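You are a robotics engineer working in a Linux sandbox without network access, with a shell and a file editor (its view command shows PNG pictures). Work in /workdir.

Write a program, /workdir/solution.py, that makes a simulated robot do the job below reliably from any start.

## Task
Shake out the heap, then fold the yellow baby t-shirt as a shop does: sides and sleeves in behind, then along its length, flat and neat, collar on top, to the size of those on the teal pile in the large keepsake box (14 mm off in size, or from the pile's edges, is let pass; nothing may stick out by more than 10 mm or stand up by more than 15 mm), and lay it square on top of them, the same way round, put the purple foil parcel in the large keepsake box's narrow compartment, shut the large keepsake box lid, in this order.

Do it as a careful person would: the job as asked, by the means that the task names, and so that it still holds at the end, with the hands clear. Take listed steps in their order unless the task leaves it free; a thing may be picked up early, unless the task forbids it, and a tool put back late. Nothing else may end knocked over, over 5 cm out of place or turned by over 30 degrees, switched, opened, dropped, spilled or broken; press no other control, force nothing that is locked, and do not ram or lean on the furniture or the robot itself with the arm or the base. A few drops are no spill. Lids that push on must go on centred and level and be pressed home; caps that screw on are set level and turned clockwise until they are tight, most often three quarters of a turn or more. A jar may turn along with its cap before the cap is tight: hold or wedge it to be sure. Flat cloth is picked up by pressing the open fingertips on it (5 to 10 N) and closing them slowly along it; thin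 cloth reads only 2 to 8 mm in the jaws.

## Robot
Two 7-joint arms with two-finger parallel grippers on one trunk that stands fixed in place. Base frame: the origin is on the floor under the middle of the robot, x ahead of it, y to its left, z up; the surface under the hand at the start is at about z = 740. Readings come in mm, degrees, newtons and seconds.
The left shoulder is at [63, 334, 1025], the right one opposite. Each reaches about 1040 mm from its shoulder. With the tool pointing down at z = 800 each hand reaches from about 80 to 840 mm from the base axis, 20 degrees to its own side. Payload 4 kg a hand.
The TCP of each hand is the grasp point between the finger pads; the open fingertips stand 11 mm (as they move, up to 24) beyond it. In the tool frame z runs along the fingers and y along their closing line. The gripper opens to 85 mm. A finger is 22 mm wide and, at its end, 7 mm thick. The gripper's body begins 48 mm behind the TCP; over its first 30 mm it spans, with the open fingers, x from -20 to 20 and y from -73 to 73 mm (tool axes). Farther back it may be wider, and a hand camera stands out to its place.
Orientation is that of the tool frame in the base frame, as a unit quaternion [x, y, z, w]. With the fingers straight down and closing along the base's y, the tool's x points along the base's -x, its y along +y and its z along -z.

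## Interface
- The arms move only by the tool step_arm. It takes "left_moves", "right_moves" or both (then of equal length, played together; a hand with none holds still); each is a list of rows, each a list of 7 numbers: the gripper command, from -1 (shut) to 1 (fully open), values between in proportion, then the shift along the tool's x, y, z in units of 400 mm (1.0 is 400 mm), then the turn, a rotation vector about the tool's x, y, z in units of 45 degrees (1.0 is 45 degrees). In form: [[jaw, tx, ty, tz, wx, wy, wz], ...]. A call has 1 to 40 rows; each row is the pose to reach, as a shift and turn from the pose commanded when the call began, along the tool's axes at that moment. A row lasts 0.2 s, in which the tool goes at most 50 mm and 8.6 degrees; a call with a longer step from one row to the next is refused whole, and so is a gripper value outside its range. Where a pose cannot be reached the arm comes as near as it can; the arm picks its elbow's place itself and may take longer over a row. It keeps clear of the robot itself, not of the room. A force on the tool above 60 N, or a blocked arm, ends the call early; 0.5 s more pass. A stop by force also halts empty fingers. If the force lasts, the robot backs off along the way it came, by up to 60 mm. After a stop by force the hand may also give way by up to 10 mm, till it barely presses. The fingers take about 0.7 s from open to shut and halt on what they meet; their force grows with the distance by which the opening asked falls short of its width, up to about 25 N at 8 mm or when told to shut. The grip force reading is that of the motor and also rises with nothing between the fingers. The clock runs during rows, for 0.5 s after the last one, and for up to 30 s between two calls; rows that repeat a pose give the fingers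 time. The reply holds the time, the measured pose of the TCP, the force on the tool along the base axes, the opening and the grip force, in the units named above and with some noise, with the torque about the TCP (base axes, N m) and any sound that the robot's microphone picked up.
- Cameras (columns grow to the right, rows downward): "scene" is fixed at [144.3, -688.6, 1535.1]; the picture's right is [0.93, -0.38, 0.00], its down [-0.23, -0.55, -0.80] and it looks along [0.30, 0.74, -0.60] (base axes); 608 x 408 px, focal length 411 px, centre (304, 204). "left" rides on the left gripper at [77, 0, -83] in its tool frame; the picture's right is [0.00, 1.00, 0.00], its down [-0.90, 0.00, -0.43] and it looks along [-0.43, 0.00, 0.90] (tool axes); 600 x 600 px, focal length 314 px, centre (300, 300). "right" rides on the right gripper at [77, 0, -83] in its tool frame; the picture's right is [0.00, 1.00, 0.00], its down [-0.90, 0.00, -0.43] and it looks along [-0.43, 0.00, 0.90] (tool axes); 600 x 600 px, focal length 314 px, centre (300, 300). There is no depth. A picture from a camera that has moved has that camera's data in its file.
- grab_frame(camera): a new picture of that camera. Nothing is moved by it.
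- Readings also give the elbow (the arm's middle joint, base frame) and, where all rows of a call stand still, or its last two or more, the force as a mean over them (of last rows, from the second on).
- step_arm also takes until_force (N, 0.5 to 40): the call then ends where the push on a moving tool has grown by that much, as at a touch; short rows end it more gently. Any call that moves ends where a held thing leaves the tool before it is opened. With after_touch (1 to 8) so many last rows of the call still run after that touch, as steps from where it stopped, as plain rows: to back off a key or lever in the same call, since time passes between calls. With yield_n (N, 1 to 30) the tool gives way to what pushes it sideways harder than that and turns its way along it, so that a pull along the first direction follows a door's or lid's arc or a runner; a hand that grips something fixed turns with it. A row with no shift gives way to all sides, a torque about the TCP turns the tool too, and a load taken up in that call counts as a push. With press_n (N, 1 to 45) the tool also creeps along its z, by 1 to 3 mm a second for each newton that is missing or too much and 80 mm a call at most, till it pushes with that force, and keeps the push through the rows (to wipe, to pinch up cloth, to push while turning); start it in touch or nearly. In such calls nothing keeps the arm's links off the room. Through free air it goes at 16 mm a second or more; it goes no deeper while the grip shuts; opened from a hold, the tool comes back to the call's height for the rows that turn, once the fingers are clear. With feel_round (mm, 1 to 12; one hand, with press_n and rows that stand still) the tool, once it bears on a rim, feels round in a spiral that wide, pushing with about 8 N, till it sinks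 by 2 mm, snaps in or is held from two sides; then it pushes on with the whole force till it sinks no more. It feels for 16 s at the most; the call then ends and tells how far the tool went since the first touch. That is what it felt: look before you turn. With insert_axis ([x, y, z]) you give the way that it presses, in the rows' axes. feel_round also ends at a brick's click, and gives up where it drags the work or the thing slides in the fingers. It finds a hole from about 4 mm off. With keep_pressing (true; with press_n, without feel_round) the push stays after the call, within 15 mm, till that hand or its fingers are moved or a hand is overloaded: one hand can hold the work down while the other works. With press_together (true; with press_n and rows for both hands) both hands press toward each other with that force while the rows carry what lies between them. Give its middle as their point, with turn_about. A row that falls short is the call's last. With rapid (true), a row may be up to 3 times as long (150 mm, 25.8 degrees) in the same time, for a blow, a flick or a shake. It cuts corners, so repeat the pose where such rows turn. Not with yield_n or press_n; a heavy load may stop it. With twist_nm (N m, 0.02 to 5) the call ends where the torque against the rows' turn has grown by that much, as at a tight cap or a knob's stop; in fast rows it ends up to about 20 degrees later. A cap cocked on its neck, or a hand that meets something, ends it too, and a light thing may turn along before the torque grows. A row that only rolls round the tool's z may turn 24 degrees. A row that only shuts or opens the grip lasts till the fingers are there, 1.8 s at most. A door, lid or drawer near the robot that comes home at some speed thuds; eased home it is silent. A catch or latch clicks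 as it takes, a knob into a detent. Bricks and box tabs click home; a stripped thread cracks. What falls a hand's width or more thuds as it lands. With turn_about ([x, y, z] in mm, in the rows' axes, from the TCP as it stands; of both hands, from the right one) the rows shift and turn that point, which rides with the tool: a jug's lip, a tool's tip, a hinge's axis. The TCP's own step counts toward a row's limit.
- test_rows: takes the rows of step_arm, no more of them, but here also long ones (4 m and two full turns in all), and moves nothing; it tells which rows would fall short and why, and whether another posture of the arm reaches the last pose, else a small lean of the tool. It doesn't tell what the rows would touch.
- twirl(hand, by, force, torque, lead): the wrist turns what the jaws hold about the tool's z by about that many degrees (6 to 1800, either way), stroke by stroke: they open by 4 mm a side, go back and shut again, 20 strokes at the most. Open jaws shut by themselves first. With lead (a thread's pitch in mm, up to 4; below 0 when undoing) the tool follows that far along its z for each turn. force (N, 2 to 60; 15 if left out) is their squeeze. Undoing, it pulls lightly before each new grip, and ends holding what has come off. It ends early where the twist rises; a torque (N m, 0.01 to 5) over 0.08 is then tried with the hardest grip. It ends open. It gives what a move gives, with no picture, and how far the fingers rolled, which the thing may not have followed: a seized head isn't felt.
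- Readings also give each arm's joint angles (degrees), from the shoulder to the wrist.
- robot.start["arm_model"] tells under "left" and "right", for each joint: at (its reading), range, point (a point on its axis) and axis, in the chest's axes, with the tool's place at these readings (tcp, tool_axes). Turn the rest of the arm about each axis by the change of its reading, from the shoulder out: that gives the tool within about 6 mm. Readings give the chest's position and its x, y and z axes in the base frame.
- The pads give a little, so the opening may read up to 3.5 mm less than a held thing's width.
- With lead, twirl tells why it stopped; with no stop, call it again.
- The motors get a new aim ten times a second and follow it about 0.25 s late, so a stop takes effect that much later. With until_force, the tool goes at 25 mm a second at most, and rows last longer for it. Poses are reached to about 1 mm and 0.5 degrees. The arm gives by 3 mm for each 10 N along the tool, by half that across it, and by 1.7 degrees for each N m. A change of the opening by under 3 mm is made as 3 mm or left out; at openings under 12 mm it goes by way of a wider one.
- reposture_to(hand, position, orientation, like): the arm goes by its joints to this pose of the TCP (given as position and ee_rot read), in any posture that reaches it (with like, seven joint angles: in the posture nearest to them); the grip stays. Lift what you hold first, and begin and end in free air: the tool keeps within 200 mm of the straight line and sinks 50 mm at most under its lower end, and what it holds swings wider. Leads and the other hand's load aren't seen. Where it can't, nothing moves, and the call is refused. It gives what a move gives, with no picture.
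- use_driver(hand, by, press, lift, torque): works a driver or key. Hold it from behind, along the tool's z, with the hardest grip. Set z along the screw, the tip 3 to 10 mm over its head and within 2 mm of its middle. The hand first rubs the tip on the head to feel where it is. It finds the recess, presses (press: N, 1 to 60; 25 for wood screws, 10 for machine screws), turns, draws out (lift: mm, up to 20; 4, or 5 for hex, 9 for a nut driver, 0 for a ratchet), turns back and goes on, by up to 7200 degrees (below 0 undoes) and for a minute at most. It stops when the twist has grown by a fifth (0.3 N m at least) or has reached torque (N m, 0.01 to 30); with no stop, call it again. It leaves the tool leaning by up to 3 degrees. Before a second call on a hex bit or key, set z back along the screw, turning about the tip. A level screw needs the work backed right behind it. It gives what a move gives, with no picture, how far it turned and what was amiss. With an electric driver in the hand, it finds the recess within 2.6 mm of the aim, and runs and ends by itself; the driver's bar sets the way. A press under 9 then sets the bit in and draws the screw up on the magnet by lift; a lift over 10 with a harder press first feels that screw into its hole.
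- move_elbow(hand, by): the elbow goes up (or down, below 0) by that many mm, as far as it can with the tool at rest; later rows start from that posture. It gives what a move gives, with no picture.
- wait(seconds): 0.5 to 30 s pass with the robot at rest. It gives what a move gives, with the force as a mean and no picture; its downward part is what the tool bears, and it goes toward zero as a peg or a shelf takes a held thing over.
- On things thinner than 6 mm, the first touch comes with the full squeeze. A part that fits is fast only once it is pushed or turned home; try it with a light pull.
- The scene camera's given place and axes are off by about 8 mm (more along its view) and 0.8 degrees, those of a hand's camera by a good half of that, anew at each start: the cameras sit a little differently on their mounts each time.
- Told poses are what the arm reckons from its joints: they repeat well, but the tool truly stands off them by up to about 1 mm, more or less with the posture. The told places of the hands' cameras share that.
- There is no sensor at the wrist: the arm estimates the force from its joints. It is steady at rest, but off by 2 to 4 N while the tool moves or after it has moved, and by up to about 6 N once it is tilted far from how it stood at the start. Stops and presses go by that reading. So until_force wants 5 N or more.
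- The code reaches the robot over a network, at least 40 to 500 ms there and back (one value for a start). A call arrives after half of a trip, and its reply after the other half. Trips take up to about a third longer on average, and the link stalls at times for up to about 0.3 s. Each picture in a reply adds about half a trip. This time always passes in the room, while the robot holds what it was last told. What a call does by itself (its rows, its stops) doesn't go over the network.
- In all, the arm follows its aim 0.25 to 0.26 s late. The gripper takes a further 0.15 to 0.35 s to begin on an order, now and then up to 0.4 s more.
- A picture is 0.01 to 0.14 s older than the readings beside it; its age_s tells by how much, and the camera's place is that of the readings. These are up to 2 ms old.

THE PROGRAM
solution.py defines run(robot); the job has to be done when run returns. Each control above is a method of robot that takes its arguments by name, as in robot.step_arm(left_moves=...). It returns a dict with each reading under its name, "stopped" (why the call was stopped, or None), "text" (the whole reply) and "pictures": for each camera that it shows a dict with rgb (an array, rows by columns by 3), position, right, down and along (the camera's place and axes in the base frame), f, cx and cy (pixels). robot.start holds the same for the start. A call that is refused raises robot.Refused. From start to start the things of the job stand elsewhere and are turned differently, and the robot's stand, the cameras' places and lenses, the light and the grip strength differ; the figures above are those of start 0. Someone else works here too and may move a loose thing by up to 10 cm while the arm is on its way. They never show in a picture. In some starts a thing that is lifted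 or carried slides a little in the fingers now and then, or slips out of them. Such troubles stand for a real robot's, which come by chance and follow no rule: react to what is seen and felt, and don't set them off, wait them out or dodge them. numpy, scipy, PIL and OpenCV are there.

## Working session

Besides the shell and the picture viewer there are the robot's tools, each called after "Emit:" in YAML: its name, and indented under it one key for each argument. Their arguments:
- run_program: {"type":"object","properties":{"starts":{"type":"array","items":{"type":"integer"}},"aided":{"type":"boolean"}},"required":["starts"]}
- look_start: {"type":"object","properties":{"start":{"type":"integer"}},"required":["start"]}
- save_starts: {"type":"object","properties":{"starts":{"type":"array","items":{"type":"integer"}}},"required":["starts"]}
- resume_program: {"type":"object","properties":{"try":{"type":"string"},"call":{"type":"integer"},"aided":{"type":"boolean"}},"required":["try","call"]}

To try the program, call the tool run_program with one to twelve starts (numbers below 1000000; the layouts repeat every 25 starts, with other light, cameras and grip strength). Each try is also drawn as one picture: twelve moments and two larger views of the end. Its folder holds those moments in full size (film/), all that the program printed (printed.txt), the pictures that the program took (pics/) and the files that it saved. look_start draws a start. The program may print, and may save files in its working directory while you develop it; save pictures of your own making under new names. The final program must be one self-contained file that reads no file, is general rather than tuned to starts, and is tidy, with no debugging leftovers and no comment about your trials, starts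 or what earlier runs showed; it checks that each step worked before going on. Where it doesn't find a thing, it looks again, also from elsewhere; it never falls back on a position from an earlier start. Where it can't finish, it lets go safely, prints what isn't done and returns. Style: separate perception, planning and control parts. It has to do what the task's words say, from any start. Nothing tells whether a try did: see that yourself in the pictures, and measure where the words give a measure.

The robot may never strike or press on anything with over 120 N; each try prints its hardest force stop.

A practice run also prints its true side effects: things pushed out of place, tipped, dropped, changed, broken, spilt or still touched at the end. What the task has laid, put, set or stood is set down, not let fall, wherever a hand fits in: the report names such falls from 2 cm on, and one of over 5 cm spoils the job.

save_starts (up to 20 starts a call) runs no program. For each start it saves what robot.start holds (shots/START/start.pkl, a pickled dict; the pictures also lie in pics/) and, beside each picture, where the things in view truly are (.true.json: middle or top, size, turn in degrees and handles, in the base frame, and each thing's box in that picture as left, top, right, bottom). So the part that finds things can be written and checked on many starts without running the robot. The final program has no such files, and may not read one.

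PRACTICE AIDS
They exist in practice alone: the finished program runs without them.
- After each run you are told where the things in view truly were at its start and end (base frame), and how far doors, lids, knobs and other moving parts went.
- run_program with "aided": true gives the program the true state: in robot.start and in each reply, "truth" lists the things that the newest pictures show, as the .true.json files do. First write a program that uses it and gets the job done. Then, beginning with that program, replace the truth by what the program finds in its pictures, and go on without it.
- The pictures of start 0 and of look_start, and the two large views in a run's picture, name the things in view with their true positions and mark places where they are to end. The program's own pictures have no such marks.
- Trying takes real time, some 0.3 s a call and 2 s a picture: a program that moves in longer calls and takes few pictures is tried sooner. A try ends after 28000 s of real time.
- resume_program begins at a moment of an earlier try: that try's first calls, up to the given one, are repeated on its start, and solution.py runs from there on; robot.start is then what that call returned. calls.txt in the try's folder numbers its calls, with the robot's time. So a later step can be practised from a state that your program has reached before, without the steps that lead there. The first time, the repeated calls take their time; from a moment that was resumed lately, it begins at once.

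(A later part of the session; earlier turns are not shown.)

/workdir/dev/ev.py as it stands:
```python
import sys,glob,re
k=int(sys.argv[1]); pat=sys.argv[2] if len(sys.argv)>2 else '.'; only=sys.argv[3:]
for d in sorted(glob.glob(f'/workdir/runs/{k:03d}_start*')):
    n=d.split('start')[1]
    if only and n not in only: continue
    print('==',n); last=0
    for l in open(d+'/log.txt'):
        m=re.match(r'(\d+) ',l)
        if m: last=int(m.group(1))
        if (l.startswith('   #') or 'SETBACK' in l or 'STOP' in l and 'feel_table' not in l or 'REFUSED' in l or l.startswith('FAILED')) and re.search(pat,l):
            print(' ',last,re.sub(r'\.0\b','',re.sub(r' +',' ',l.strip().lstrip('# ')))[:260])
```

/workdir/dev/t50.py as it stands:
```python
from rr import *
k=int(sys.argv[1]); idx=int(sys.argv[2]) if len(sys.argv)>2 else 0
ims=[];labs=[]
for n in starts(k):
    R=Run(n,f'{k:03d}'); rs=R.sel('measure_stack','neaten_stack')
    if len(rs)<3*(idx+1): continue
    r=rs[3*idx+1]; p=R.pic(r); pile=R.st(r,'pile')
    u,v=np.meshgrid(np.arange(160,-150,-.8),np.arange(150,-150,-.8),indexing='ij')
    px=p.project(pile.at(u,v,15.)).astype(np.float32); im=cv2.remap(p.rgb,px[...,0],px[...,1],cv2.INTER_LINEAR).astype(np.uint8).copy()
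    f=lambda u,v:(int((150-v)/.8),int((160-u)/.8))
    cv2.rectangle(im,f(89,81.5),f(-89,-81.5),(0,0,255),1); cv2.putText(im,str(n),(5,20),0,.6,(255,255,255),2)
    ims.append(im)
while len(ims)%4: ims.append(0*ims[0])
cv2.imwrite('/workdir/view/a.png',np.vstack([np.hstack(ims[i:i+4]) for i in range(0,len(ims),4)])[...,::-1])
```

```bash
cd /workdir; sed -n 255,590p src/p1_see.py
```

```text
    """The parcel's foot (u along its length), by fitting its silhouette; `allowed` tests places."""
    count, labels, stats, middles = cv2.connectedComponentsWithStats(
        morph(picture.colour('purple'), cv2.MORPH_CLOSE, 2).astype(np.uint8))
    corners = np.array(list(product((-.5, .5), (-.5, .5), (0., 1.)))) * PARCEL_SIZE
    directions = heading(np.arange(0., 360., 10.))[:, :2].T
    fits = []
    for i in range(1, count):
        middle = picture.on_plane(middles[i], floor + PARCEL_SIZE[2] / 2)
        scale = ((middle - picture.place) @ picture.axes[:, 2]) / picture.focal
        if scale < 0 or not allowed(middle) or not 1500 < stats[i, cv2.CC_STAT_AREA] * scale ** 2 < 9000:
            continue
        seen = (outline(labels == i) @ directions).max(0)

        def gap(p):
            model = picture.project(Frame(np.r_[p[:2], floor], p[2]).at(*corners.T))
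            return ((model @ directions).max(0) - seen) * scale + p[3]

        fit = min((least_squares(gap, [*middle[:2], yaw, 0.], loss='soft_l1') for yaw in (0., 60., 120.)),
                  key=lambda f: f.cost)
        fits.append((np.sqrt(np.mean(fit.fun ** 2)) + abs(fit.x[3]) / 3., Frame(np.r_[fit.x[:2], floor], fit.x[2])))
    error, parcel = min(fits, key=lambda f: f[0], default=(np.inf, None))
    return parcel if error < 5. else None


def parcel_in_slot(picture, slot):
    """Whether the parcel lies flat within the narrow compartment."""
    chart = Chart(Frame(slot.at(0., 0., PARCEL_SIZE[2] - 4.), slot.yaw), 160, 80, 1.)
    patch = largest_patch(morph(chart.mask(picture, picture.colour('purple')), cv2.MORPH_CLOSE, 3))
    return (patch.sum() > .7 * PARCEL_SIZE[:2].prod()
            and np.all(abs(extent(slot.local(chart.points[patch]))) < (BOX_HALF[0] - BOX_WALL, SLOT_WIDTH / 2 + 4.)))


def lid_is_shut(picture, box):
    chart = Chart(Frame(box.at(0., 0., BOX_HEIGHT + LID_THICKNESS), box.yaw), *(BOX_HALF - 12.), 3.)
    return chart.mask(picture, pile_mask(picture, True) | picture.colour('purple')).mean() < .02


def shirt_mask(picture):
    """The yellow shirt, with the print and the washed-out patches that adjoin it."""
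    yellow = morph(picture.colour('yellow'), cv2.MORPH_OPEN, 1)
    either = yellow | picture.colour('print') | picture.colour('glare')
    either |= picture.colour('wood') & morph(picture.colour('print'), cv2.MORPH_DILATE, 4)
    _, labels = cv2.connectedComponents(either.astype(np.uint8))
    return np.isin(labels, np.unique(labels[yellow])) & either


def shirt_against_wood(picture):
    """The shirt in or on the box, whose wood is of a weaker or darker yellow."""
    r, g, b = picture.log_channels()
    strength = 2 * g - r - b
    core = largest_patch(morph(picture.colour('yellow') & (strength > .38) & picture.unobstructed(), cv2.MORPH_OPEN, 5))
    if not core.any():
        return core
    cloth = (strength > .62 * np.median(strength[core])) & (g > np.median(g[core]) - 1.) & picture.colour('yellow')
    cloth = morph(cloth | picture.colour('glare'), cv2.MORPH_OPEN, 2)
    return largest_patch(cloth | picture.colour('print') & morph(cloth, cv2.MORPH_CLOSE, 18))


def inside_box(box, points, margin=0.):
    return np.all(abs(box.local(points)[..., :2]) < BOX_HALF + margin, -1)


def box_silhouette(picture, box):
    """The part of a picture that the box and its open lid take up."""
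    mask = np.zeros(picture.rgb.shape[:2], np.uint8)
    t = np.linspace(0., 1., 7)
    u, v, h = np.meshgrid(BOX_HALF[0] * (2 * t - 1), BOX_HALF[1] * (2 * t - 1), [0., BOX_HEIGHT])
    for points in (box.at(u, v, h).reshape(-1, 3), lid_point(box, LID_LENGTH * t[:, None], v[:, 0, 0]).reshape(-1, 3)):
        points = points[unit(points - picture.place) @ picture.axes[:, 2] > .2]
        if len(points) > 2:
            cv2.fillConvexPoly(mask, cv2.convexHull(picture.project(points).astype(np.int32)), 1)
    return morph(mask, cv2.MORPH_DILATE, 2)


def locate_shirt(pictures, table, bounds, box):
    """Roughly where the shirt lies on the table."""
    near, far, right, left = bounds
    chart = Chart(Frame(np.array([(near + far) / 2, (right + left) / 2, table + 20.]), 0.),
                  (far - near) / 2, (left - right) / 2, 3.)
    patches = [largest_patch(morph(chart.mask(p, shirt_mask(p) & ~box_silhouette(p, box)), cv2.MORPH_OPEN, 4))
               for p in pictures]
    patch = max(patches, key=np.sum)
    return chart.points[patch].mean(0) - 20. * UP if patch.sum() * chart.step ** 2 > 9000 else None


class Footprint:
    """The shirt's outline on the table: what all the pictures agree to be cloth."""

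    def __init__(self, pictures, middle, bounds, box):
        self.pictures = pictures
        self.chart = chart = Chart(Frame(middle + 4. * UP, 0.), 360, 360, 1.)
        agreed, seen = np.ones(chart.u.shape, bool), np.zeros(chart.u.shape, bool)
        printed = np.zeros(chart.u.shape, bool)
        for p in pictures:
            free = p.unobstructed() & ~box_silhouette(p, box)
            view = chart.mask(p, free)
            agreed &= chart.mask(p, shirt_mask(p)) | ~view
            seen |= view
            printed |= chart.mask(p, p.colour('print') & free)
        x, y = chart.points[..., 0], chart.points[..., 1]
        on_table = (x > bounds[0] - 25) & (y > bounds[2] - 10) & (y < bounds[3] + 10)
        self.mask = largest_patch(morph(morph(agreed & seen & on_table, cv2.MORPH_CLOSE, 2), cv2.MORPH_OPEN, 2))
        self.area = self.mask.sum()
        if self.area < 6000:
            raise Setback('the shirt is not where it was')
        self.cut_off = (morph(self.mask, cv2.MORPH_DILATE, 4) & ~seen).sum() > 60
        self.print_area = (printed & self.mask).sum()
        self.middle = chart.points[self.mask].mean(0) - 4. * UP
        self.rim = resample(chart.place(outline(self.mask))) - 4. * UP
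        self.depths = distance_transform_edt(self.mask) - distance_transform_edt(~self.mask)

    def depth(self, points):
        """How far inside the outline the points lie; below 0 outside."""
        cells = (self.chart.frame.local(points)[..., :2] - self.chart.corner) / self.chart.step
        return map_coordinates(self.depths, [cells[..., 1], cells[..., 0]], order=1, mode='nearest')

    def covers(self, points):
        return self.depth(points) > 0


def resample(loop):
    """A closed line, smoothed, as points 1 mm apart, running counter-clockwise."""
    loop = np.mean([np.roll(loop, k, 0) for k in range(-2, 3)], 0)
    if np.cross(loop, np.roll(loop, -1, 0))[:, 2].sum() < 0:
        loop = loop[::-1]
    closed = np.vstack([loop, loop[:1]])
    run = np.r_[0., np.cumsum(length(np.diff(closed, axis=0)))]
    return np.stack([np.interp(np.arange(0., run[-1]), run, c) for c in closed.T], 1)


def sharp_corners(rim, arm, least):
    """Indices of the convex corners that turn by at least so many degrees within `arm` mm."""
    turn = wrap(bearing(np.roll(rim, -arm, 0) - rim) - bearing(rim - np.roll(rim, arm, 0)))
    peak = turn >= np.max([np.roll(turn, k) for k in range(-arm, arm + 1)], 0)
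    return np.flatnonzero(peak & (turn > least))


def cuff_edges(rim, arm):
    """Index pairs of the sharp corners that a short, straight edge joins, as at a cuff in plain view."""
    return [(i, j) for i, j in permutations(sharp_corners(rim, arm, 50.), 2)
            if 40 < length(rim[i] - rim[j]) < 85 and (j - i) % len(rim) < 1.25 * length(rim[i] - rim[j])]


def heap_cuff(footprint):
    """The right-hand cuff of a crumpled shirt: the one that shows farthest out, or the point farthest from that."""
    rim = footprint.rim
    reach = length(rim - footprint.middle)
    cuffs = [(reach[i] + reach[j], i if reach[i] > reach[j] else j, (rim[i] + rim[j]) / 2) for i, j in cuff_edges(rim, 10)]
    _, corner, middle = max(cuffs, key=lambda c: c[0], default=(0., reach.argmax(), rim[reach.argmax()]))
    return min(rim[corner], rim[length(rim - middle).argmax()], key=lambda p: p[1])


def spread_cuffs(footprint, lane):
    """Both cuffs of a shirt that was laid by one of them and a corner of its hem, or None."""
    rim = footprint.rim
    middles = [(rim[i] + rim[j]) / 2 for i, j in cuff_edges(rim, 14) if length(rim[i] - rim[j]) > 58]
    for free in sorted(middles, key=lambda middle: lane.local(middle)[0]):
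        span = rim[length(rim - free).argmax()] - free
        if length(span) > 335. and span @ lane.axes[0] > 70.:
            return free + 12. * unit(span), free + span - 14. * unit(span)


def hanging_cloth(picture):
    cloth = picture.colour('yellow') & morph(picture.colour('rich yellow'), cv2.MORPH_DILATE, 6)
    return largest_patch(morph(morph(cloth, cv2.MORPH_CLOSE, 2), cv2.MORPH_OPEN, 4))


def hanging_tips(pictures, grip):
    """The low ends of a shirt that hangs from `grip`: where dips of its outline meet in all pictures."""
    sightings = []
    for p in pictures:
        cloth = hanging_cloth(p)
        bottom = np.pad((cloth * np.arange(len(cloth))[:, None]).max(0), 1)
        dips = find_peaks(bottom, height=bottom.max() - 60, prominence=5, distance=25)[0]
        columns = np.arange(len(bottom))
        sightings.append([p.rays([columns[(abs(columns - c) < 30) & (bottom > bottom[c] - 12)].mean() - 1., bottom[c]])
                          for c in dips])
    places, meetings = np.array([p.place for p in pictures]), []
    for choice in product(*[range(len(rays)) for rays in sightings]):
        across = np.array([np.eye(3) - np.outer(rays[k], rays[k]) for rays, k in zip(sightings, choice)])
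        tip = np.linalg.solve(across.sum(0), np.einsum('nij,nj->i', across, places))
        miss = length(np.einsum('nij,nj->ni', across, tip - places)).max()
        aside, drop = (tip - grip)[:2], grip[2] - tip[2]
        if miss < 16. and length(aside) < 125. and 130. < drop < 450.:
            meetings.append((miss + length(aside - (0., 25.)) / 20. + max(abs(drop - FULL_DROP) - 60., 0.) / 15., tip))
    tips = []
    for _, tip in sorted(meetings, key=lambda m: m[0]):
        if all(np.any(abs(tip - other)[:2] > (40., 70.)) and abs(tip - other)[2] < 70. for other in tips):
            tips.append(tip)
    return tips[:2]


def find_hem(footprint):
    """The hem as (frame at its middle with u into the shirt, width), or None."""
    rim, best = footprint.rim, (.5 if footprint.area < .8 * SHIRT_LENGTH * SHIRT_WIDTH else .25, None)
    u, v = np.meshgrid(np.linspace(20., 140., 9), np.linspace(-.42, .42, 11))
    for i, j in permutations(sharp_corners(rim, 16, 32.), 2):
        width = length(rim[j] - rim[i])
        if not 190 < width < 290 or (j - i) % len(rim) > 1.3 * width:
            continue
        hem = Frame((rim[i] + rim[j]) / 2, bearing(rim[j] - rim[i]) + 90.)
        edge = hem.local(np.roll(rim, -i, 0)[:(j - i) % len(rim)])[:, 0]
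        beside = max(footprint.covers(hem.at(u[0, :6], s * (width / 2 + 45.))).mean() for s in (1, -1))
        score = (footprint.covers(hem.at(u, v * width)).mean() - beside
                 - abs(width - SHIRT_WIDTH) / 300. - abs(edge).max() / 65.)
        if score > best[0]:
            best = (score, (hem, width))
    return best[1]


class FlatShirt:
    """A spread shirt, in a frame between the collar's tips with u toward the hem.

    Its flaw is above 1 where a part of it is turned over or rucked up too much for a neat fold.
    """
    TOP = np.array([[12., 0.], [10., 16.], [5., 32.], [1., 45.], [11., 62.], [21., 80.], [31., 98.]])
    FLANK = np.c_[np.linspace(175., 315., 6), np.full(6, SHIRT_WIDTH / 2)]

    def __init__(self, footprint, hem, width):
        self.footprint = footprint
        half = np.vstack([self.TOP, self.FLANK])
        model = np.vstack([half, half * [1, -1]])
        depth = hem.local(footprint.rim)[:, 0].max()
        guess = Frame(hem.at(depth, 0.), wrap(hem.yaw + 180.))

        def moved(d):
            return Frame(guess.at(d[0], d[1]), guess.yaw + d[2] / 4.)

        def gaps(d):
            return footprint.depth(moved(d).at(*model.T))

        fit = least_squares(gaps, np.zeros(3), loss='soft_l1', f_scale=3.,
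                            jac=lambda d: np.stack([(gaps(d + e) - gaps(d - e)) / 2 for e in np.eye(3)], 1))
        self.frame = moved(fit.x)
        sleeve = min(abs(extreme(footprint, self.frame, 0., side, (30., 200.))[1]) for side in (1, -1))
        self.flaw = max(np.sort(abs(fit.fun))[-3] / 11., (SHIRT_LENGTH - depth) / 18., (SHIRT_WIDTH - width) / 24.,
                        (SHIRT_SPAN / 2 - sleeve) / 48.)


def extreme(footprint, frame, du, dv, u_range=(-np.inf, np.inf)):
    """The outline's farthest point in a direction, as (u, v) in the frame."""
    rim = frame.local(footprint.rim)[:, :2]
    rim = rim[(rim[:, 0] > u_range[0]) & (rim[:, 0] < u_range[1])]
    reach = rim @ unit(np.array([du, dv], float))
    return rim[reach > reach.max() - 1.5].mean(0)


def reach_across(footprint, frame, side, u):
    """How far the outline reaches to one side of the frame's u axis, at each u."""
    v = np.arange(0., 220.)
    return np.where(footprint.covers(frame.at(np.asarray(u)[..., None], side * v)), v, 0.).max(-1)


def reach_along(footprint, frame, v):
    """How far the outline reaches along the frame's u axis, in a finger's width about v."""
    u = np.arange(0., 420.)
    return np.where(footprint.covers(frame.at(u, v + np.array([[-8.], [0.], [8.]]))), u, 0.).max(1).mean()


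def edge_line(footprint, frame, side, u_range):
    """The outline's edge on one side of the frame's u axis, as (slope, v at u = 0)."""
    rim = frame.local(footprint.rim)
    rim = rim[(rim[:, 0] > u_range[0]) & (rim[:, 0] < u_range[1]) & (side * rim[:, 1] > 0)]
    if len(rim) < 20:
        raise Setback('the shirt has lost its shape')
    return least_squares(lambda line: np.polyval(line, rim[:, 0]) - rim[:, 1], [0., np.median(rim[:, 1])],
                         loss='soft_l1', f_scale=3.).x


def strip_frame(footprint, frame, u_range=(45., 310.)):
    """The frame along the middle of a shirt whose sides are folded, from the collar's end."""
    slope, offset = np.mean([edge_line(footprint, frame, side, u_range) for side in (1, -1)], 0)
    middle = Frame(frame.at(0., offset), frame.yaw + np.degrees(np.arctan(slope)))
    return Frame(middle.at(np.mean([extreme(footprint, middle, -1., .25 * side)[0] for side in (1, -1)]), 0.), middle.yaw)


def cloth_surface(pictures, masks, frame, half, heights, step=1.5):
    """Points (u, v, height) of the cloth's top, found where its grain agrees in all the pictures."""
    chart = Chart(frame, *half, step)
    layers = [np.dstack([grain(np.log(p.rgb[..., :2].mean(2) + 8.), .7, 3.), mask]) for p, mask in zip(pictures, masks)]
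    scores = []
    for height in heights:
        seen = [p.sample(layer, chart.points + height * UP) for p, layer in zip(pictures, layers)]
        match = np.mean([a[..., 0] * b[..., 0] for a, b in combinations(seen, 2)], 0)
        scores.append(np.where(np.min(seen, 0)[..., 1] > .5, cv2.GaussianBlur(match, (0, 0), 5. / step), -1.))
    best = cv2.medianBlur(np.argmax(scores, 0).astype(np.uint8), 5)
    rough = cv2.morphologyEx(heights[best].astype(np.float32), cv2.MORPH_GRADIENT, disc(2)) > 14.
    sure = morph((np.max(scores, 0) > .25) & ~rough, cv2.MORPH_OPEN, 3)
    return np.c_[chart.u[sure], chart.v[sure], heights[best[sure]]]


def nearest_cloth(pictures, strip, v):
    """The least u at which cloth shows on the table about that v, between hands that have lifted it."""
    u = np.arange(-20., 140., 2.)
    points = strip.at(u, v + np.linspace(-20., 10., 4)[:, None] * np.sign(v), 5.)
    seen = np.max([p.sample(p.colour('yellow'), points).mean(0) for p in pictures], 0) > .45
    return u[seen].min(initial=u[-1])


class Stack:
    """The shirt as it lies in the box, measured in the pile's frame."""
    LIMITS = {'size': 14., 'overhang': 10., 'shortfall': 14., 'sticking out': 10., 'standing up': 15., 'shape': 1.}

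    def __init__(self, pictures, pile):
        masks = [shirt_against_wood(p) for p in pictures]
        chart = Chart(Frame(pile.at(0., 0., 15.), pile.yaw), 170, 170, 1.)
        patch = largest_patch(np.all([chart.mask(p, mask) for p, mask in zip(pictures, masks)], 0))
        self.surface = cloth_surface(pictures, masks, pile, (120., 120.), np.arange(-9., 80., 1.5))
        if patch.sum() < 3000 or len(self.surface) < 300:
            raise Setback('the shirt is not on the pile')
        cells = np.c_[chart.u[patch], chart.v[patch]]
        self.bounds = np.array([cells.min(0), cells.max(0)])
        size = self.bounds[1] - self.bounds[0]
        beyond = self.bounds * [[-1.], [1.]] - PILE_SIZE / 2
        edges = [np.where(patch, -chart.u, -np.inf).max(1), *(np.where(patch, s * chart.v, -np.inf).max(0) for s in (1, -1))]
        printed = chart.mask(pictures[1], pictures[1].colour('print')) & patch
        front_up = printed.sum() > 600 and length(cells[printed[patch]].mean(0) - self.bounds.mean(0) + (32., 0.)) < 30.
        self.top, self.level = np.percentile(self.surface[:, 2], [99.5, 50.])
        self.errors = {'size': abs(size - PILE_SIZE).max(), 'overhang': beyond.max(), 'shortfall': -beyond.min(),
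                       'sticking out': max(edge.max() - np.percentile(edge[np.isfinite(edge)], 65.) for edge in edges),
                       'standing up': self.top - min(self.level, SHIRT_THICKNESS),
                       'shape': (1. - patch.sum() / size.prod()) / .2 if front_up else 9.}

    def flaws(self):
        """Each error as a share of what is let pass."""
        return {name: error / self.LIMITS[name] for name, error in self.errors.items()}

    def bumps(self, above, reach):
        """The places, well apart and within reach of the middle, where the cloth is higher than that."""
        spots, rest = [], self.surface[self.surface[:, 2] > above]
        while len(rest) > 25 and len(spots) < 6:
            peak = rest[rest[:, 2] > rest[:, 2].max() - 2.]
            spot = peak[length(peak - np.median(peak, 0)).argmin(), :2]
            spots.append(np.clip(spot, *reach))
            rest = rest[length(rest[:, :2] - spot) > 32.]
        return spots
```

```bash
cd /workdir/dev; python3 ev.py 035 "find_hem|lay_by_.* done|spread_cuffs \[|__init__ \('flaw|SETBACK|take_shirt_back|stack_shirt" 4300 4301 4302 4303 4305 4309 | sed 's/np.int64//g' | cut -c1-170
```

```text
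== 4300
  29 find_hem (None, 'area', (23527), 'print', (98))
  46 lay_by_ends done
  50 find_hem (([446, 455.4, 740.1], -20.5, 256.4), 'area', (65447), 'print', (1061))
  56 lay_by_hem done
  60 find_hem (([738.1, 360.7, 740.1], 177, 252.9), 'area', (95627), 'print', (0))
  60 __init__ ('flaw 0.70 width 253 depth 342 sleeves', [[93.8, 205.7], [92.3, -204.9]], 'area', (95627))
  136 stack_shirt ['overhang', 'shortfall']
  150 take_shirt_back done
  154 find_hem (None, 'area', (63394), 'print', (1205))
  170 lay_by_ends done
  174 find_hem (None, 'area', (54112), 'print', (735))
  189 lay_by_ends done
  193 find_hem (([565.4, 288.5, 740.1], 40, 245.1), 'area', (50938), 'print', (689))
  199 lay_by_hem done
  203 find_hem (([718.4, 357.5, 740.1], 175.1, 235.8), 'area', (50982), 'print', (0))
  203 __init__ ('flaw 4.55 width 236 depth 305 sleeves', [[193.8, 108.6], [198.4, -93.1]], 'area', (50982))
  203 spread_cuffs [[442.4, 489.3, 740.1], [700.4, 251.4, 740.1]]
  213 find_hem (None, 'area', (49034), 'print', (1400))
  232 lay_by_ends done
== 4301
  29 find_hem (None, 'area', (23020), 'print', (125))
  44 lay_by_ends done
  48 find_hem (([435.1, 243.9, 739.6], -11, 253.8), 'area', (63035), 'print', (797))
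  55 lay_by_hem done
  59 find_hem (([721.9, 182.7, 739.6], 180.3, 251.6), 'area', (94536), 'print', (0))
  59 __init__ ('flaw 0.55 width 252 depth 345 sleeves', [[92.8, 202.5], [90, -200.4]], 'area', (94536))
  142 stack_shirt []
  156 take_shirt_back done
  160 find_hem (None, 'area', (63922), 'print', (1052))
  176 lay_by_ends done
  180 find_hem (None, 'area', (34553), 'print', (15))
  195 lay_by_ends done
  199 find_hem (None, 'area', (50147), 'print', (131))
  199 spread_cuffs [[496.2, 77.8, 739.6], [674, 359.1, 739.6]]
  209 find_hem (([441, 168.6, 739.6], 0.3, 253.9), 'area', (64681), 'print', (297))
  216 lay_by_hem done
  220 find_hem (([724.5, 185.4, 739.6], 181.6, 252.6), 'area', (89943), 'print', (962))
  235 lay_by_ends done
== 4302
  29 find_hem (None, 'area', (23270), 'print', (195))
  44 lay_by_ends done
  48 find_hem (([439.8, 267.3, 739.7], -12.3, 253), 'area', (65246), 'print', (1054))
  54 lay_by_hem done
  58 find_hem (([725.9, 206.5, 739.7], 178.9, 254.2), 'area', (93003), 'print', (0))
  58 __init__ ('flaw 0.58 width 254 depth 345 sleeves', [[89.6, 202.1], [77.7, -188.7]], 'area', (93003))
  140 stack_shirt []
  156 take_shirt_back done
  160 find_hem (None, 'area', (53833), 'print', (941))
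  176 lay_by_ends done
  180 find_hem (None, 'area', (38562), 'print', (1432))
  196 lay_by_ends done
  200 find_hem (None, 'area', (36549), 'print', (0))
  215 lay_by_ends done
  219 find_hem (([566.3, 110.9, 739.7], 68.5, 226.9), 'area', (42766), 'print', (0))
  225 lay_by_hem done
  229 find_hem (([733.3, 219.5, 739.7], 191.1, 209.1), 'area', (57177), 'print', (771))
  244 lay_by_ends done
== 4303
  29 find_hem (None, 'area', (23091), 'print', (252))
  44 lay_by_ends done
  48 find_hem (([380.1, 290.3, 739.8], -0.4, 246.6), 'area', (66358), 'print', (1192))
  55 lay_by_hem done
  61 find_hem (([685.3, 299, 739.8], 193.5, 245.4), 'area', (93392), 'print', (0))
  61 __init__ ('flaw 0.72 width 245 depth 342 sleeves', [[81.6, 198.6], [88.7, -197]], 'area', (93392))
  140 stack_shirt ['overhang']
  156 take_shirt_back done
  160 find_hem (None, 'area', (53680), 'print', (1252))
  184 lay_by_ends done
  188 find_hem (None, 'area', (39090), 'print', (109))
  204 lay_by_ends done
  209 find_hem (([490.2, 322.1, 739.8], -7.9, 255.2), 'area', (47494), 'print', (0))
  217 lay_by_hem done
  223 find_hem (None, 'area', (49109), 'print', (2))
  238 lay_by_ends done
  242 find_hem (None, 'area', (31514), 'print', (0))
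  258 lay_by_ends done
== 4305
  29 find_hem (None, 'area', (23272), 'print', (268))
  44 lay_by_ends done
  48 find_hem (([377, 242.6, 739], 6.1, 243.3), 'area', (65447), 'print', (1129))
  54 lay_by_hem done
  58 find_hem (([673.4, 269.6, 739], 199.4, 245.7), 'area', (91958), 'print', (0))
  58 __init__ ('flaw 0.84 width 246 depth 340 sleeves', [[78, 191.8], [85.9, -199.5]], 'area', (91958))
  136 stack_shirt ['overhang', 'shortfall', 'sticking out']
  148 SETBACK None
  160 SETBACK None
  168 take_shirt_back done
  172 find_hem (None, 'area', (32661), 'print', (1664))
  196 lay_by_ends done
  200 find_hem (None, 'area', (52193), 'print', (0))
  200 spread_cuffs [[450.6, 106.2, 739], [544.3, 424.9, 739]]
  211 find_hem (([396.1, 167.5, 739], 20, 250.3), 'area', (64290), 'print', (0))
  217 lay_by_hem done
  221 find_hem (([680.3, 272.7, 739], 202, 247.6), 'area', (90808), 'print', (0))
  221 __init__ ('flaw 0.84 width 248 depth 340 sleeves', [[76.6, 179], [90.2, -198]], 'area', (90808))
== 4309
  29 find_hem (None, 'area', (23839), 'print', (241))
  44 lay_by_ends done
  48 find_hem (([496.2, 286.5, 740.1], -18.7, 247.2), 'area', (65314), 'print', (1101))
  54 lay_by_hem done
  58 find_hem (([781.9, 191.8, 740.1], 176.7, 235.5), 'area', (88464), 'print', (0))
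  58 __init__ ('flaw 1.09 width 236 depth 343 sleeves', [[146.5, 147.8], [88.2, -202.9]], 'area', (88464))
  67 lay_by_shoulders done
  71 find_hem (([508.6, 214.5, 740.1], -2.7, 240.5), 'area', (86692), 'print', (1235))
  77 lay_by_hem done
  81 find_hem (([784.1, 185.5, 740.1], 173, 241), 'area', (88178), 'print', (0))
  81 __init__ ('flaw 0.83 width 241 depth 340 sleeves', [[124.9, 169.6], [84.8, -199]], 'area', (88178))
  92 SETBACK Setback('the shirt slipped from a hand') ['stack_shirt', 'new', 'fold_side', 'new', 'turn_over', 'carry_cloth']
  101 take_shirt_back done
  101 stack_shirt raised the shirt could not be folded
  101 FAILED stack_shirt Traceback (most recent call last):
  109 take_shirt_back done
  113 find_hem (None, 'area', (62592), 'print', (0))
  113 spread_cuffs [[464, 217, 740.1], [790.2, 298.3, 740.1]]
  124 find_hem (([638.3, 345.4, 740.1], -79.4, 248.4), 'area', (65487), 'print', (0))
  131 lay_by_hem done
  135 find_hem (([792.8, 178.5, 740.1], 171.3, 244.9), 'area', (86019), 'print', (0))
  135 __init__ ('flaw 1.18 width 245 depth 335 sleeves', [[136.5, 143.4], [90.6, -199.1]], 'area', (86019))
  142 lay_by_shoulders done
  146 find_hem (([515.9, 233.1, 740.1], -4.3, 236), 'area', (85121), 'print', (1216))
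  153 lay_by_hem done
  157 find_hem (([783.1, 181.9, 740.1], 174.2, 247.5), 'area', (91272), 'print', (0))
  157 __init__ ('flaw 1.11 width 248 depth 335 sleeves', [[105, 164.5], [90.2, -203.9]], 'area', (91272))
```

```bash
cd /workdir/dev; python3 ev.py 035 "find_hem|lay_by_.* done|spread_cuffs \[|__init__ \('flaw|SETBACK|take_shirt_back|stack_shirt" 4311 4315 4316 4323 | sed 's/np.int64//g' | cut -c1-170; cat t63.py; cat v.py
```

```text
== 4311
  29 find_hem (None, 'area', (23461), 'print', (237))
  53 lay_by_ends done
  57 find_hem (([430, 9.2, 739.7], -8.9, 252.1), 'area', (64668), 'print', (897))
  63 lay_by_hem done
  67 find_hem (([726.8, -37.3, 739.7], 183.7, 246.2), 'area', (95723), 'print', (0))
  67 __init__ ('flaw 0.63 width 246 depth 344 sleeves', [[89.4, 207.1], [88.9, -202.9]], 'area', (95723))
  145 stack_shirt []
  157 SETBACK None
  166 take_shirt_back done
  170 find_hem (None, 'area', (53047), 'print', (1090))
  170 spread_cuffs [[415.4, -84.5, 739.7], [728, -19.6, 739.7]]
  180 find_hem (None, 'area', (45386), 'print', (506))
  196 lay_by_ends done
  200 find_hem (([560.6, -158.5, 739.7], 68.4, 245.1), 'area', (51179), 'print', (992))
  207 lay_by_hem done
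  211 find_hem (([722.4, -38.4, 739.7], 177.7, 238.4), 'area', (75280), 'print', (0))
  211 __init__ ('flaw 1.62 width 238 depth 335 sleeves', [[140.5, 122], [58.7, -130.3]], 'area', (75280))
  217 lay_by_shoulders done
  221 find_hem (([643.9, 75.4, 739.7], 254.6, 286.4), 'area', (69821), 'print', (948))
  236 lay_by_ends done
== 4315
  29 find_hem (None, 'area', (22468), 'print', (184))
  44 lay_by_ends done
  48 find_hem (([495.5, 272.7, 740.1], -18.5, 250), 'area', (66223), 'print', (1016))
  54 lay_by_hem done
  58 find_hem (([778.6, 177, 740.1], 177.4, 244.3), 'area', (91205), 'print', (0))
  58 __init__ ('flaw 0.78 width 244 depth 344 sleeves', [[82.5, 199.6], [114.4, -162.7]], 'area', (91205))
  142 stack_shirt []
  156 take_shirt_back done
  160 find_hem (None, 'area', (59884), 'print', (188))
  176 lay_by_ends done
  180 find_hem (None, 'area', (46401), 'print', (0))
  196 lay_by_ends done
  200 find_hem (None, 'area', (41292), 'print', (0))
  216 lay_by_ends done
  220 find_hem (([484.7, 250.9, 740.1], -14.5, 244.9), 'area', (64065), 'print', (0))
  226 lay_by_hem done
  230 find_hem (([774.3, 176.8, 740.1], 174, 249.6), 'area', (87239), 'print', (1070))
  246 lay_by_ends done
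== 4316
  30 find_hem (None, 'area', (23530), 'print', (207))
  48 lay_by_ends done
  52 find_hem (([290.8, 585.8, 740.1], -11.2, 248.5), 'area', (65276), 'print', (1221))
  58 lay_by_hem done
  62 find_hem (([599.4, 542, 740.1], 183.9, 248.3), 'area', (94418), 'print', (0))
  62 __init__ ('flaw 0.49 width 248 depth 346 sleeves', [[111.4, 192.9], [88.4, -201.9]], 'area', (94418))
  143 stack_shirt []
  157 take_shirt_back done
  162 find_hem (None, 'area', (49690), 'print', (472))
  164 SETBACK Setback('a move ended early: out of reach') ['spread_shirt', 'new', 'lay_by_ends', 'take_end', 'take_cloth', 'pinch', 'play']
  174 SETBACK Setback('a move ended early: out of reach') ['spread_shirt', 'new', 'lay_by_ends', 'take_end', 'take_cloth', 'travel', 'play']
  182 SETBACK Setback('a move ended early: out of reach') ['spread_shirt', 'new', 'lay_by_ends', 'take_end', 'take_cloth', 'travel', 'play']
  190 SETBACK Setback('a move ended early: out of reach') ['spread_shirt', 'new', 'lay_by_ends', 'take_end', 'take_cloth', 'travel', 'play']
  199 SETBACK Setback('a move ended early: out of reach') ['spread_shirt', 'new', 'lay_by_ends', 'take_end', 'take_cloth', 'pinch', 'play']
== 4323
  29 find_hem (None, 'area', (23576), 'print', (173))
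  44 lay_by_ends done
  48 find_hem (([412.5, 166.6, 739.8], 5.7, 230.8), 'area', (63413), 'print', (1229))
  55 lay_by_hem done
  59 find_hem (([715.3, 217.5, 739.8], 204.5, 227.6), 'area', (92331), 'print', (0))
  59 __init__ ('flaw 1.22 width 228 depth 343 sleeves', [[88, 200.2], [99.8, -196.8]], 'area', (92331))
  65 lay_by_shoulders done
  69 find_hem (([464, 135.7, 739.8], 19.5, 250.4), 'area', (85987), 'print', (1325))
  75 lay_by_hem done
  79 find_hem (([719.3, 213.9, 739.8], 197.6, 256.1), 'area', (90700), 'print', (0))
  79 __init__ ('flaw 0.93 width 256 depth 342 sleeves', [[103.3, 155.5], [91.5, -196.8]], 'area', (90700))
  166 stack_shirt ['overhang']
  179 take_shirt_back done
  183 find_hem (None, 'area', (26149), 'print', (775))
  213 lay_by_ends done
  217 find_hem (None, 'area', (24997), 'print', (1563))
  232 lay_by_ends done
  236 find_hem (None, 'area', (34537), 'print', (1286))
  260 lay_by_ends done
  264 find_hem (None, 'area', (56851), 'print', (0))
  264 spread_cuffs [[510.1, 21.9, 739.8], [594.8, 358.1, 739.8]]
  274 find_hem (([453.2, 103.2, 739.8], 24.2, 253.2), 'area', (64713), 'print', (0))
  280 lay_by_hem done
from rr import *
k=int(sys.argv[1]); ims=[];labs=[]
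for n in map(int,sys.argv[2:]):
    R=Run(n,f'{k:03d}'); last=-9; c=0
    t0=min([r['n'] for r in R.sel('take_shirt_back')],default=0)
    for r in R.sel('shirt_outline','spread_shirt'):
        if r['n']-last>4 and r['n']>t0 and c<7: ims.append(cv2.imread(R.file(r))[60:400,90:510]); labs.append(f"{n} {r['n']} {r['cam']}"); c+=1
        last=r['n']
    while c<7: ims.append(0*ims[0]); labs.append(''); c+=1
montage(ims,7,'/workdir/view/a.png',.55,labs)
FOLDING_ROUNDS = 1
SPREADING_MOVES = 5
def _again(self):
    self.take_shirt_back()
    self.spread_shirt()
Job.again = _again
_wrap(None, 'spread_cuffs', lambda r, *a: r and _r(r))
_wrap(Job, 'take_edge', lambda r, s, ends: (_r(ends), {h: _r(r[h][3:]) for h in r}, [s.hands.width(h) for h in HANDS]))
_wrap(Job, 'smooth_collar', lambda r, *a: 'done')
def variant(job): return ['survey', 'stack_shirt', 'again']
```

```bash
cd /workdir/dev; python3 t63.py 35 4300 4301 4302 4303 4315 4323 4316
```

```text
(no output)
```

View /workdir/view/a.png

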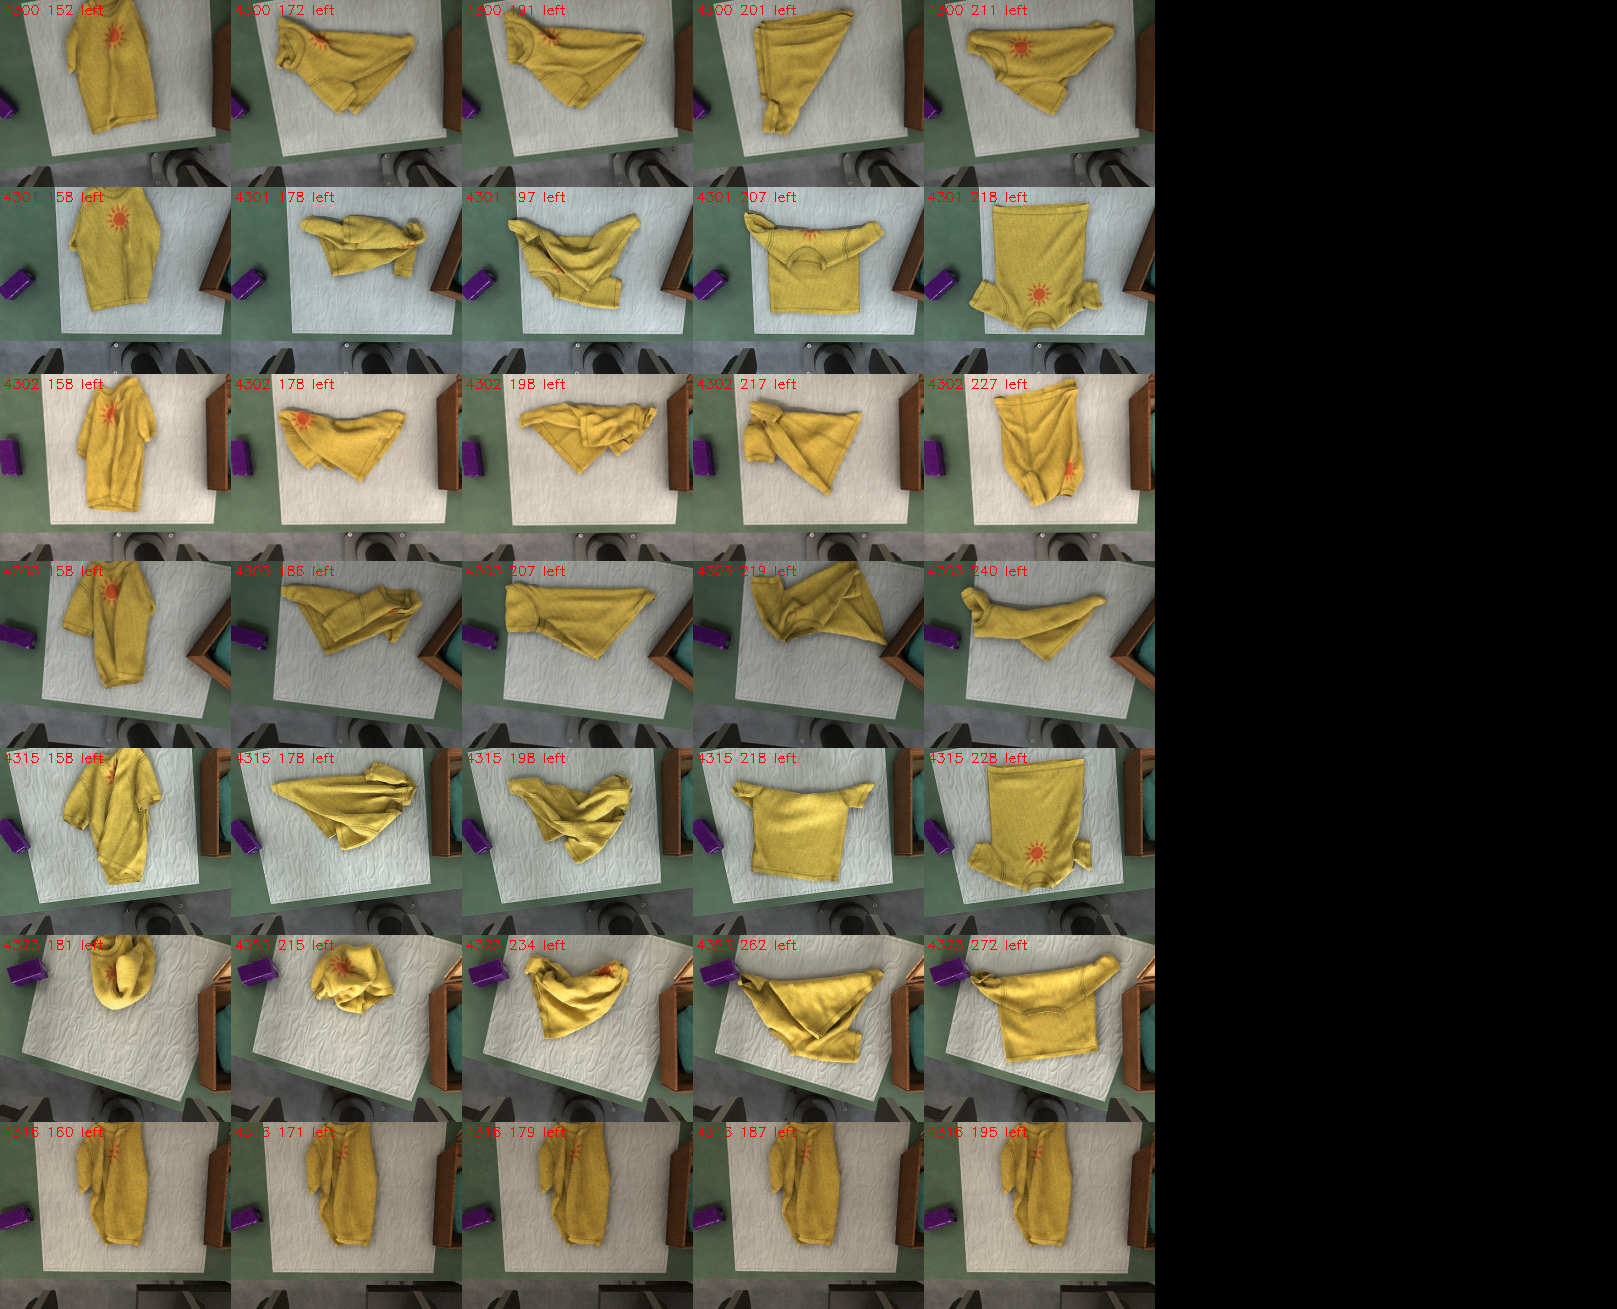

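```bash
cd /workdir/dev; python3 t50.py 35; python3 ev.py 035 "neaten_stack|measure_stack|plan_last_fold|Stack|smooth" | sed 's/np.int64//g;s/np.float64//g' | cut -c1-260
```

```text
== 4300
  103 plan_last_fold ({'left': 332.7, 'right': 328.3}, 'half', 50, 'strip', [409.8, 347.9, 740.1], 1, {'left': [[91, -0, 0.1], [91, -0, 0.2], [91, 20, 0.5], [86.4, 25.6, -0.2]], 'right': [[-127, 25.2, 33.4], [-98.8, 4.5, 29.3], [-98.8, 23.8, 26.3], [-95.5, 25.
  121 smooth_collar done
== 4301
  108 plan_last_fold ({'left': 335.7, 'right': 331}, 'half', 50, 'strip', [391.2, 162.8, 739.6], 4.7, {'left': [[94.7, -0, 0.3], [94.6, -0, 0.1], [94.6, 19.9, 1.7], [72.8, 23.5, -8.5]], 'right': [[-98.4, 4.6, 31.5], [-86.5, -0.3, 5.2], [-86.5, 19.7, 6.4], [-10
  127 smooth_collar done
== 4302
  107 plan_last_fold ({'left': 330.7, 'right': 331.3}, 'half', 50, 'strip', [393, 191.4, 739.7], -0.2, {'left': [[89.8, -0, -0.1], [89.8, -0, -0.1], [89.8, 20, -0.2], [95.2, 25, 1.2]], 'right': [[-106.9, 6.9, 22.6], [-88.5, -0.2, 5.8], [-88.5, 15.9, 6.2], [-84
  125 smooth_collar done
== 4303
  105 plan_last_fold ({'left': 326, 'right': 325}, 'half', 50, 'strip', [374.8, 201.2, 739.8], 16.9, {'left': [[106.9, -5.9, 19.5], [108.3, -1.8, 5.3], [108.3, 15, 10.9], [63.5, 23.2, -9.5]], 'right': [[-98.6, 5.7, 38], [-81.5, -2, 13.1], [-81.5, 17.6, 16], [-
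  125 smooth_collar done
== 4305
  112 plan_last_fold ({'left': 325, 'right': 330.7}, 'half', 48, 'strip', [366.2, 163.2, 739], 18.5, {'left': [[-74.2, 3.8, -13.3], [-77.1, 2.8, -12.4], [-77.1, 13.2, -10], [-65.6, 28.9, -3.6]], 'right': [[-121.2, 13.3, 22], [-75.4, -4.6, 17.6], [-75.4, 13.3, 
  130 smooth_collar done
== 4309
== 4311
  109 plan_last_fold ({'left': 331.3, 'right': 334.3}, 'half', 50, 'strip', [395.5, -52.1, 739.7], 0.9, {'left': [[93.8, 0.9, -13.4], [91.4, 0.1, -5.3], [91.4, 19.7, -4.8], [91.6, 29.9, -18.1]], 'right': [[-90.4, 0, 6], [-89.6, 0, -0.6], [-89.6, 18.7, -0.5], [
  129 smooth_collar done
== 4314
== 4315
  109 plan_last_fold ({'left': 330.7, 'right': 326.7}, 'half', 50, 'strip', [447.5, 196.8, 740.1], -5.6, {'left': [[65.5, 7, 15.3], [82.8, 0.3, 2.7], [82.8, 17.4, 0.6], [87.4, 25, -0.4]], 'right': [[-117.7, 12.2, 23.3], [-98.2, 1.7, 11.6], [-98.2, 21.5, 8.8], 
  127 smooth_collar done
== 4316
  111 plan_last_fold ({'left': 332, 'right': 332.7}, 'half', 46, 'strip', [271, 505.2, 740.1], 3.9, {'left': [[92.9, 0.2, -3.4], [92.1, 0.3, -6.8], [92.1, 19.1, -6.1], [88.1, 15.1, -16.2]], 'right': [[57.5, 29.3, 46.1], [83.5, 4.5, 39.9], [83.5, 24, 37.6], [92
  129 smooth_collar done
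== 4319
== 4323
  123 plan_last_fold ({'left': 332.3, 'right': 332.3}, 'half', 46, 'strip', [411.9, 98.3, 739.8], 21.1, {'left': [[110.9, -0.1, 0.1], [110.7, -0.1, 0.3], [110.7, 18, 7.1], [106.2, 16.7, 4.7]], 'right': [[-120, 14.1, 24.4], [-75.7, -2.3, 9], [-75.7, 16.9, 13.8]
  143 smooth_collar done
```

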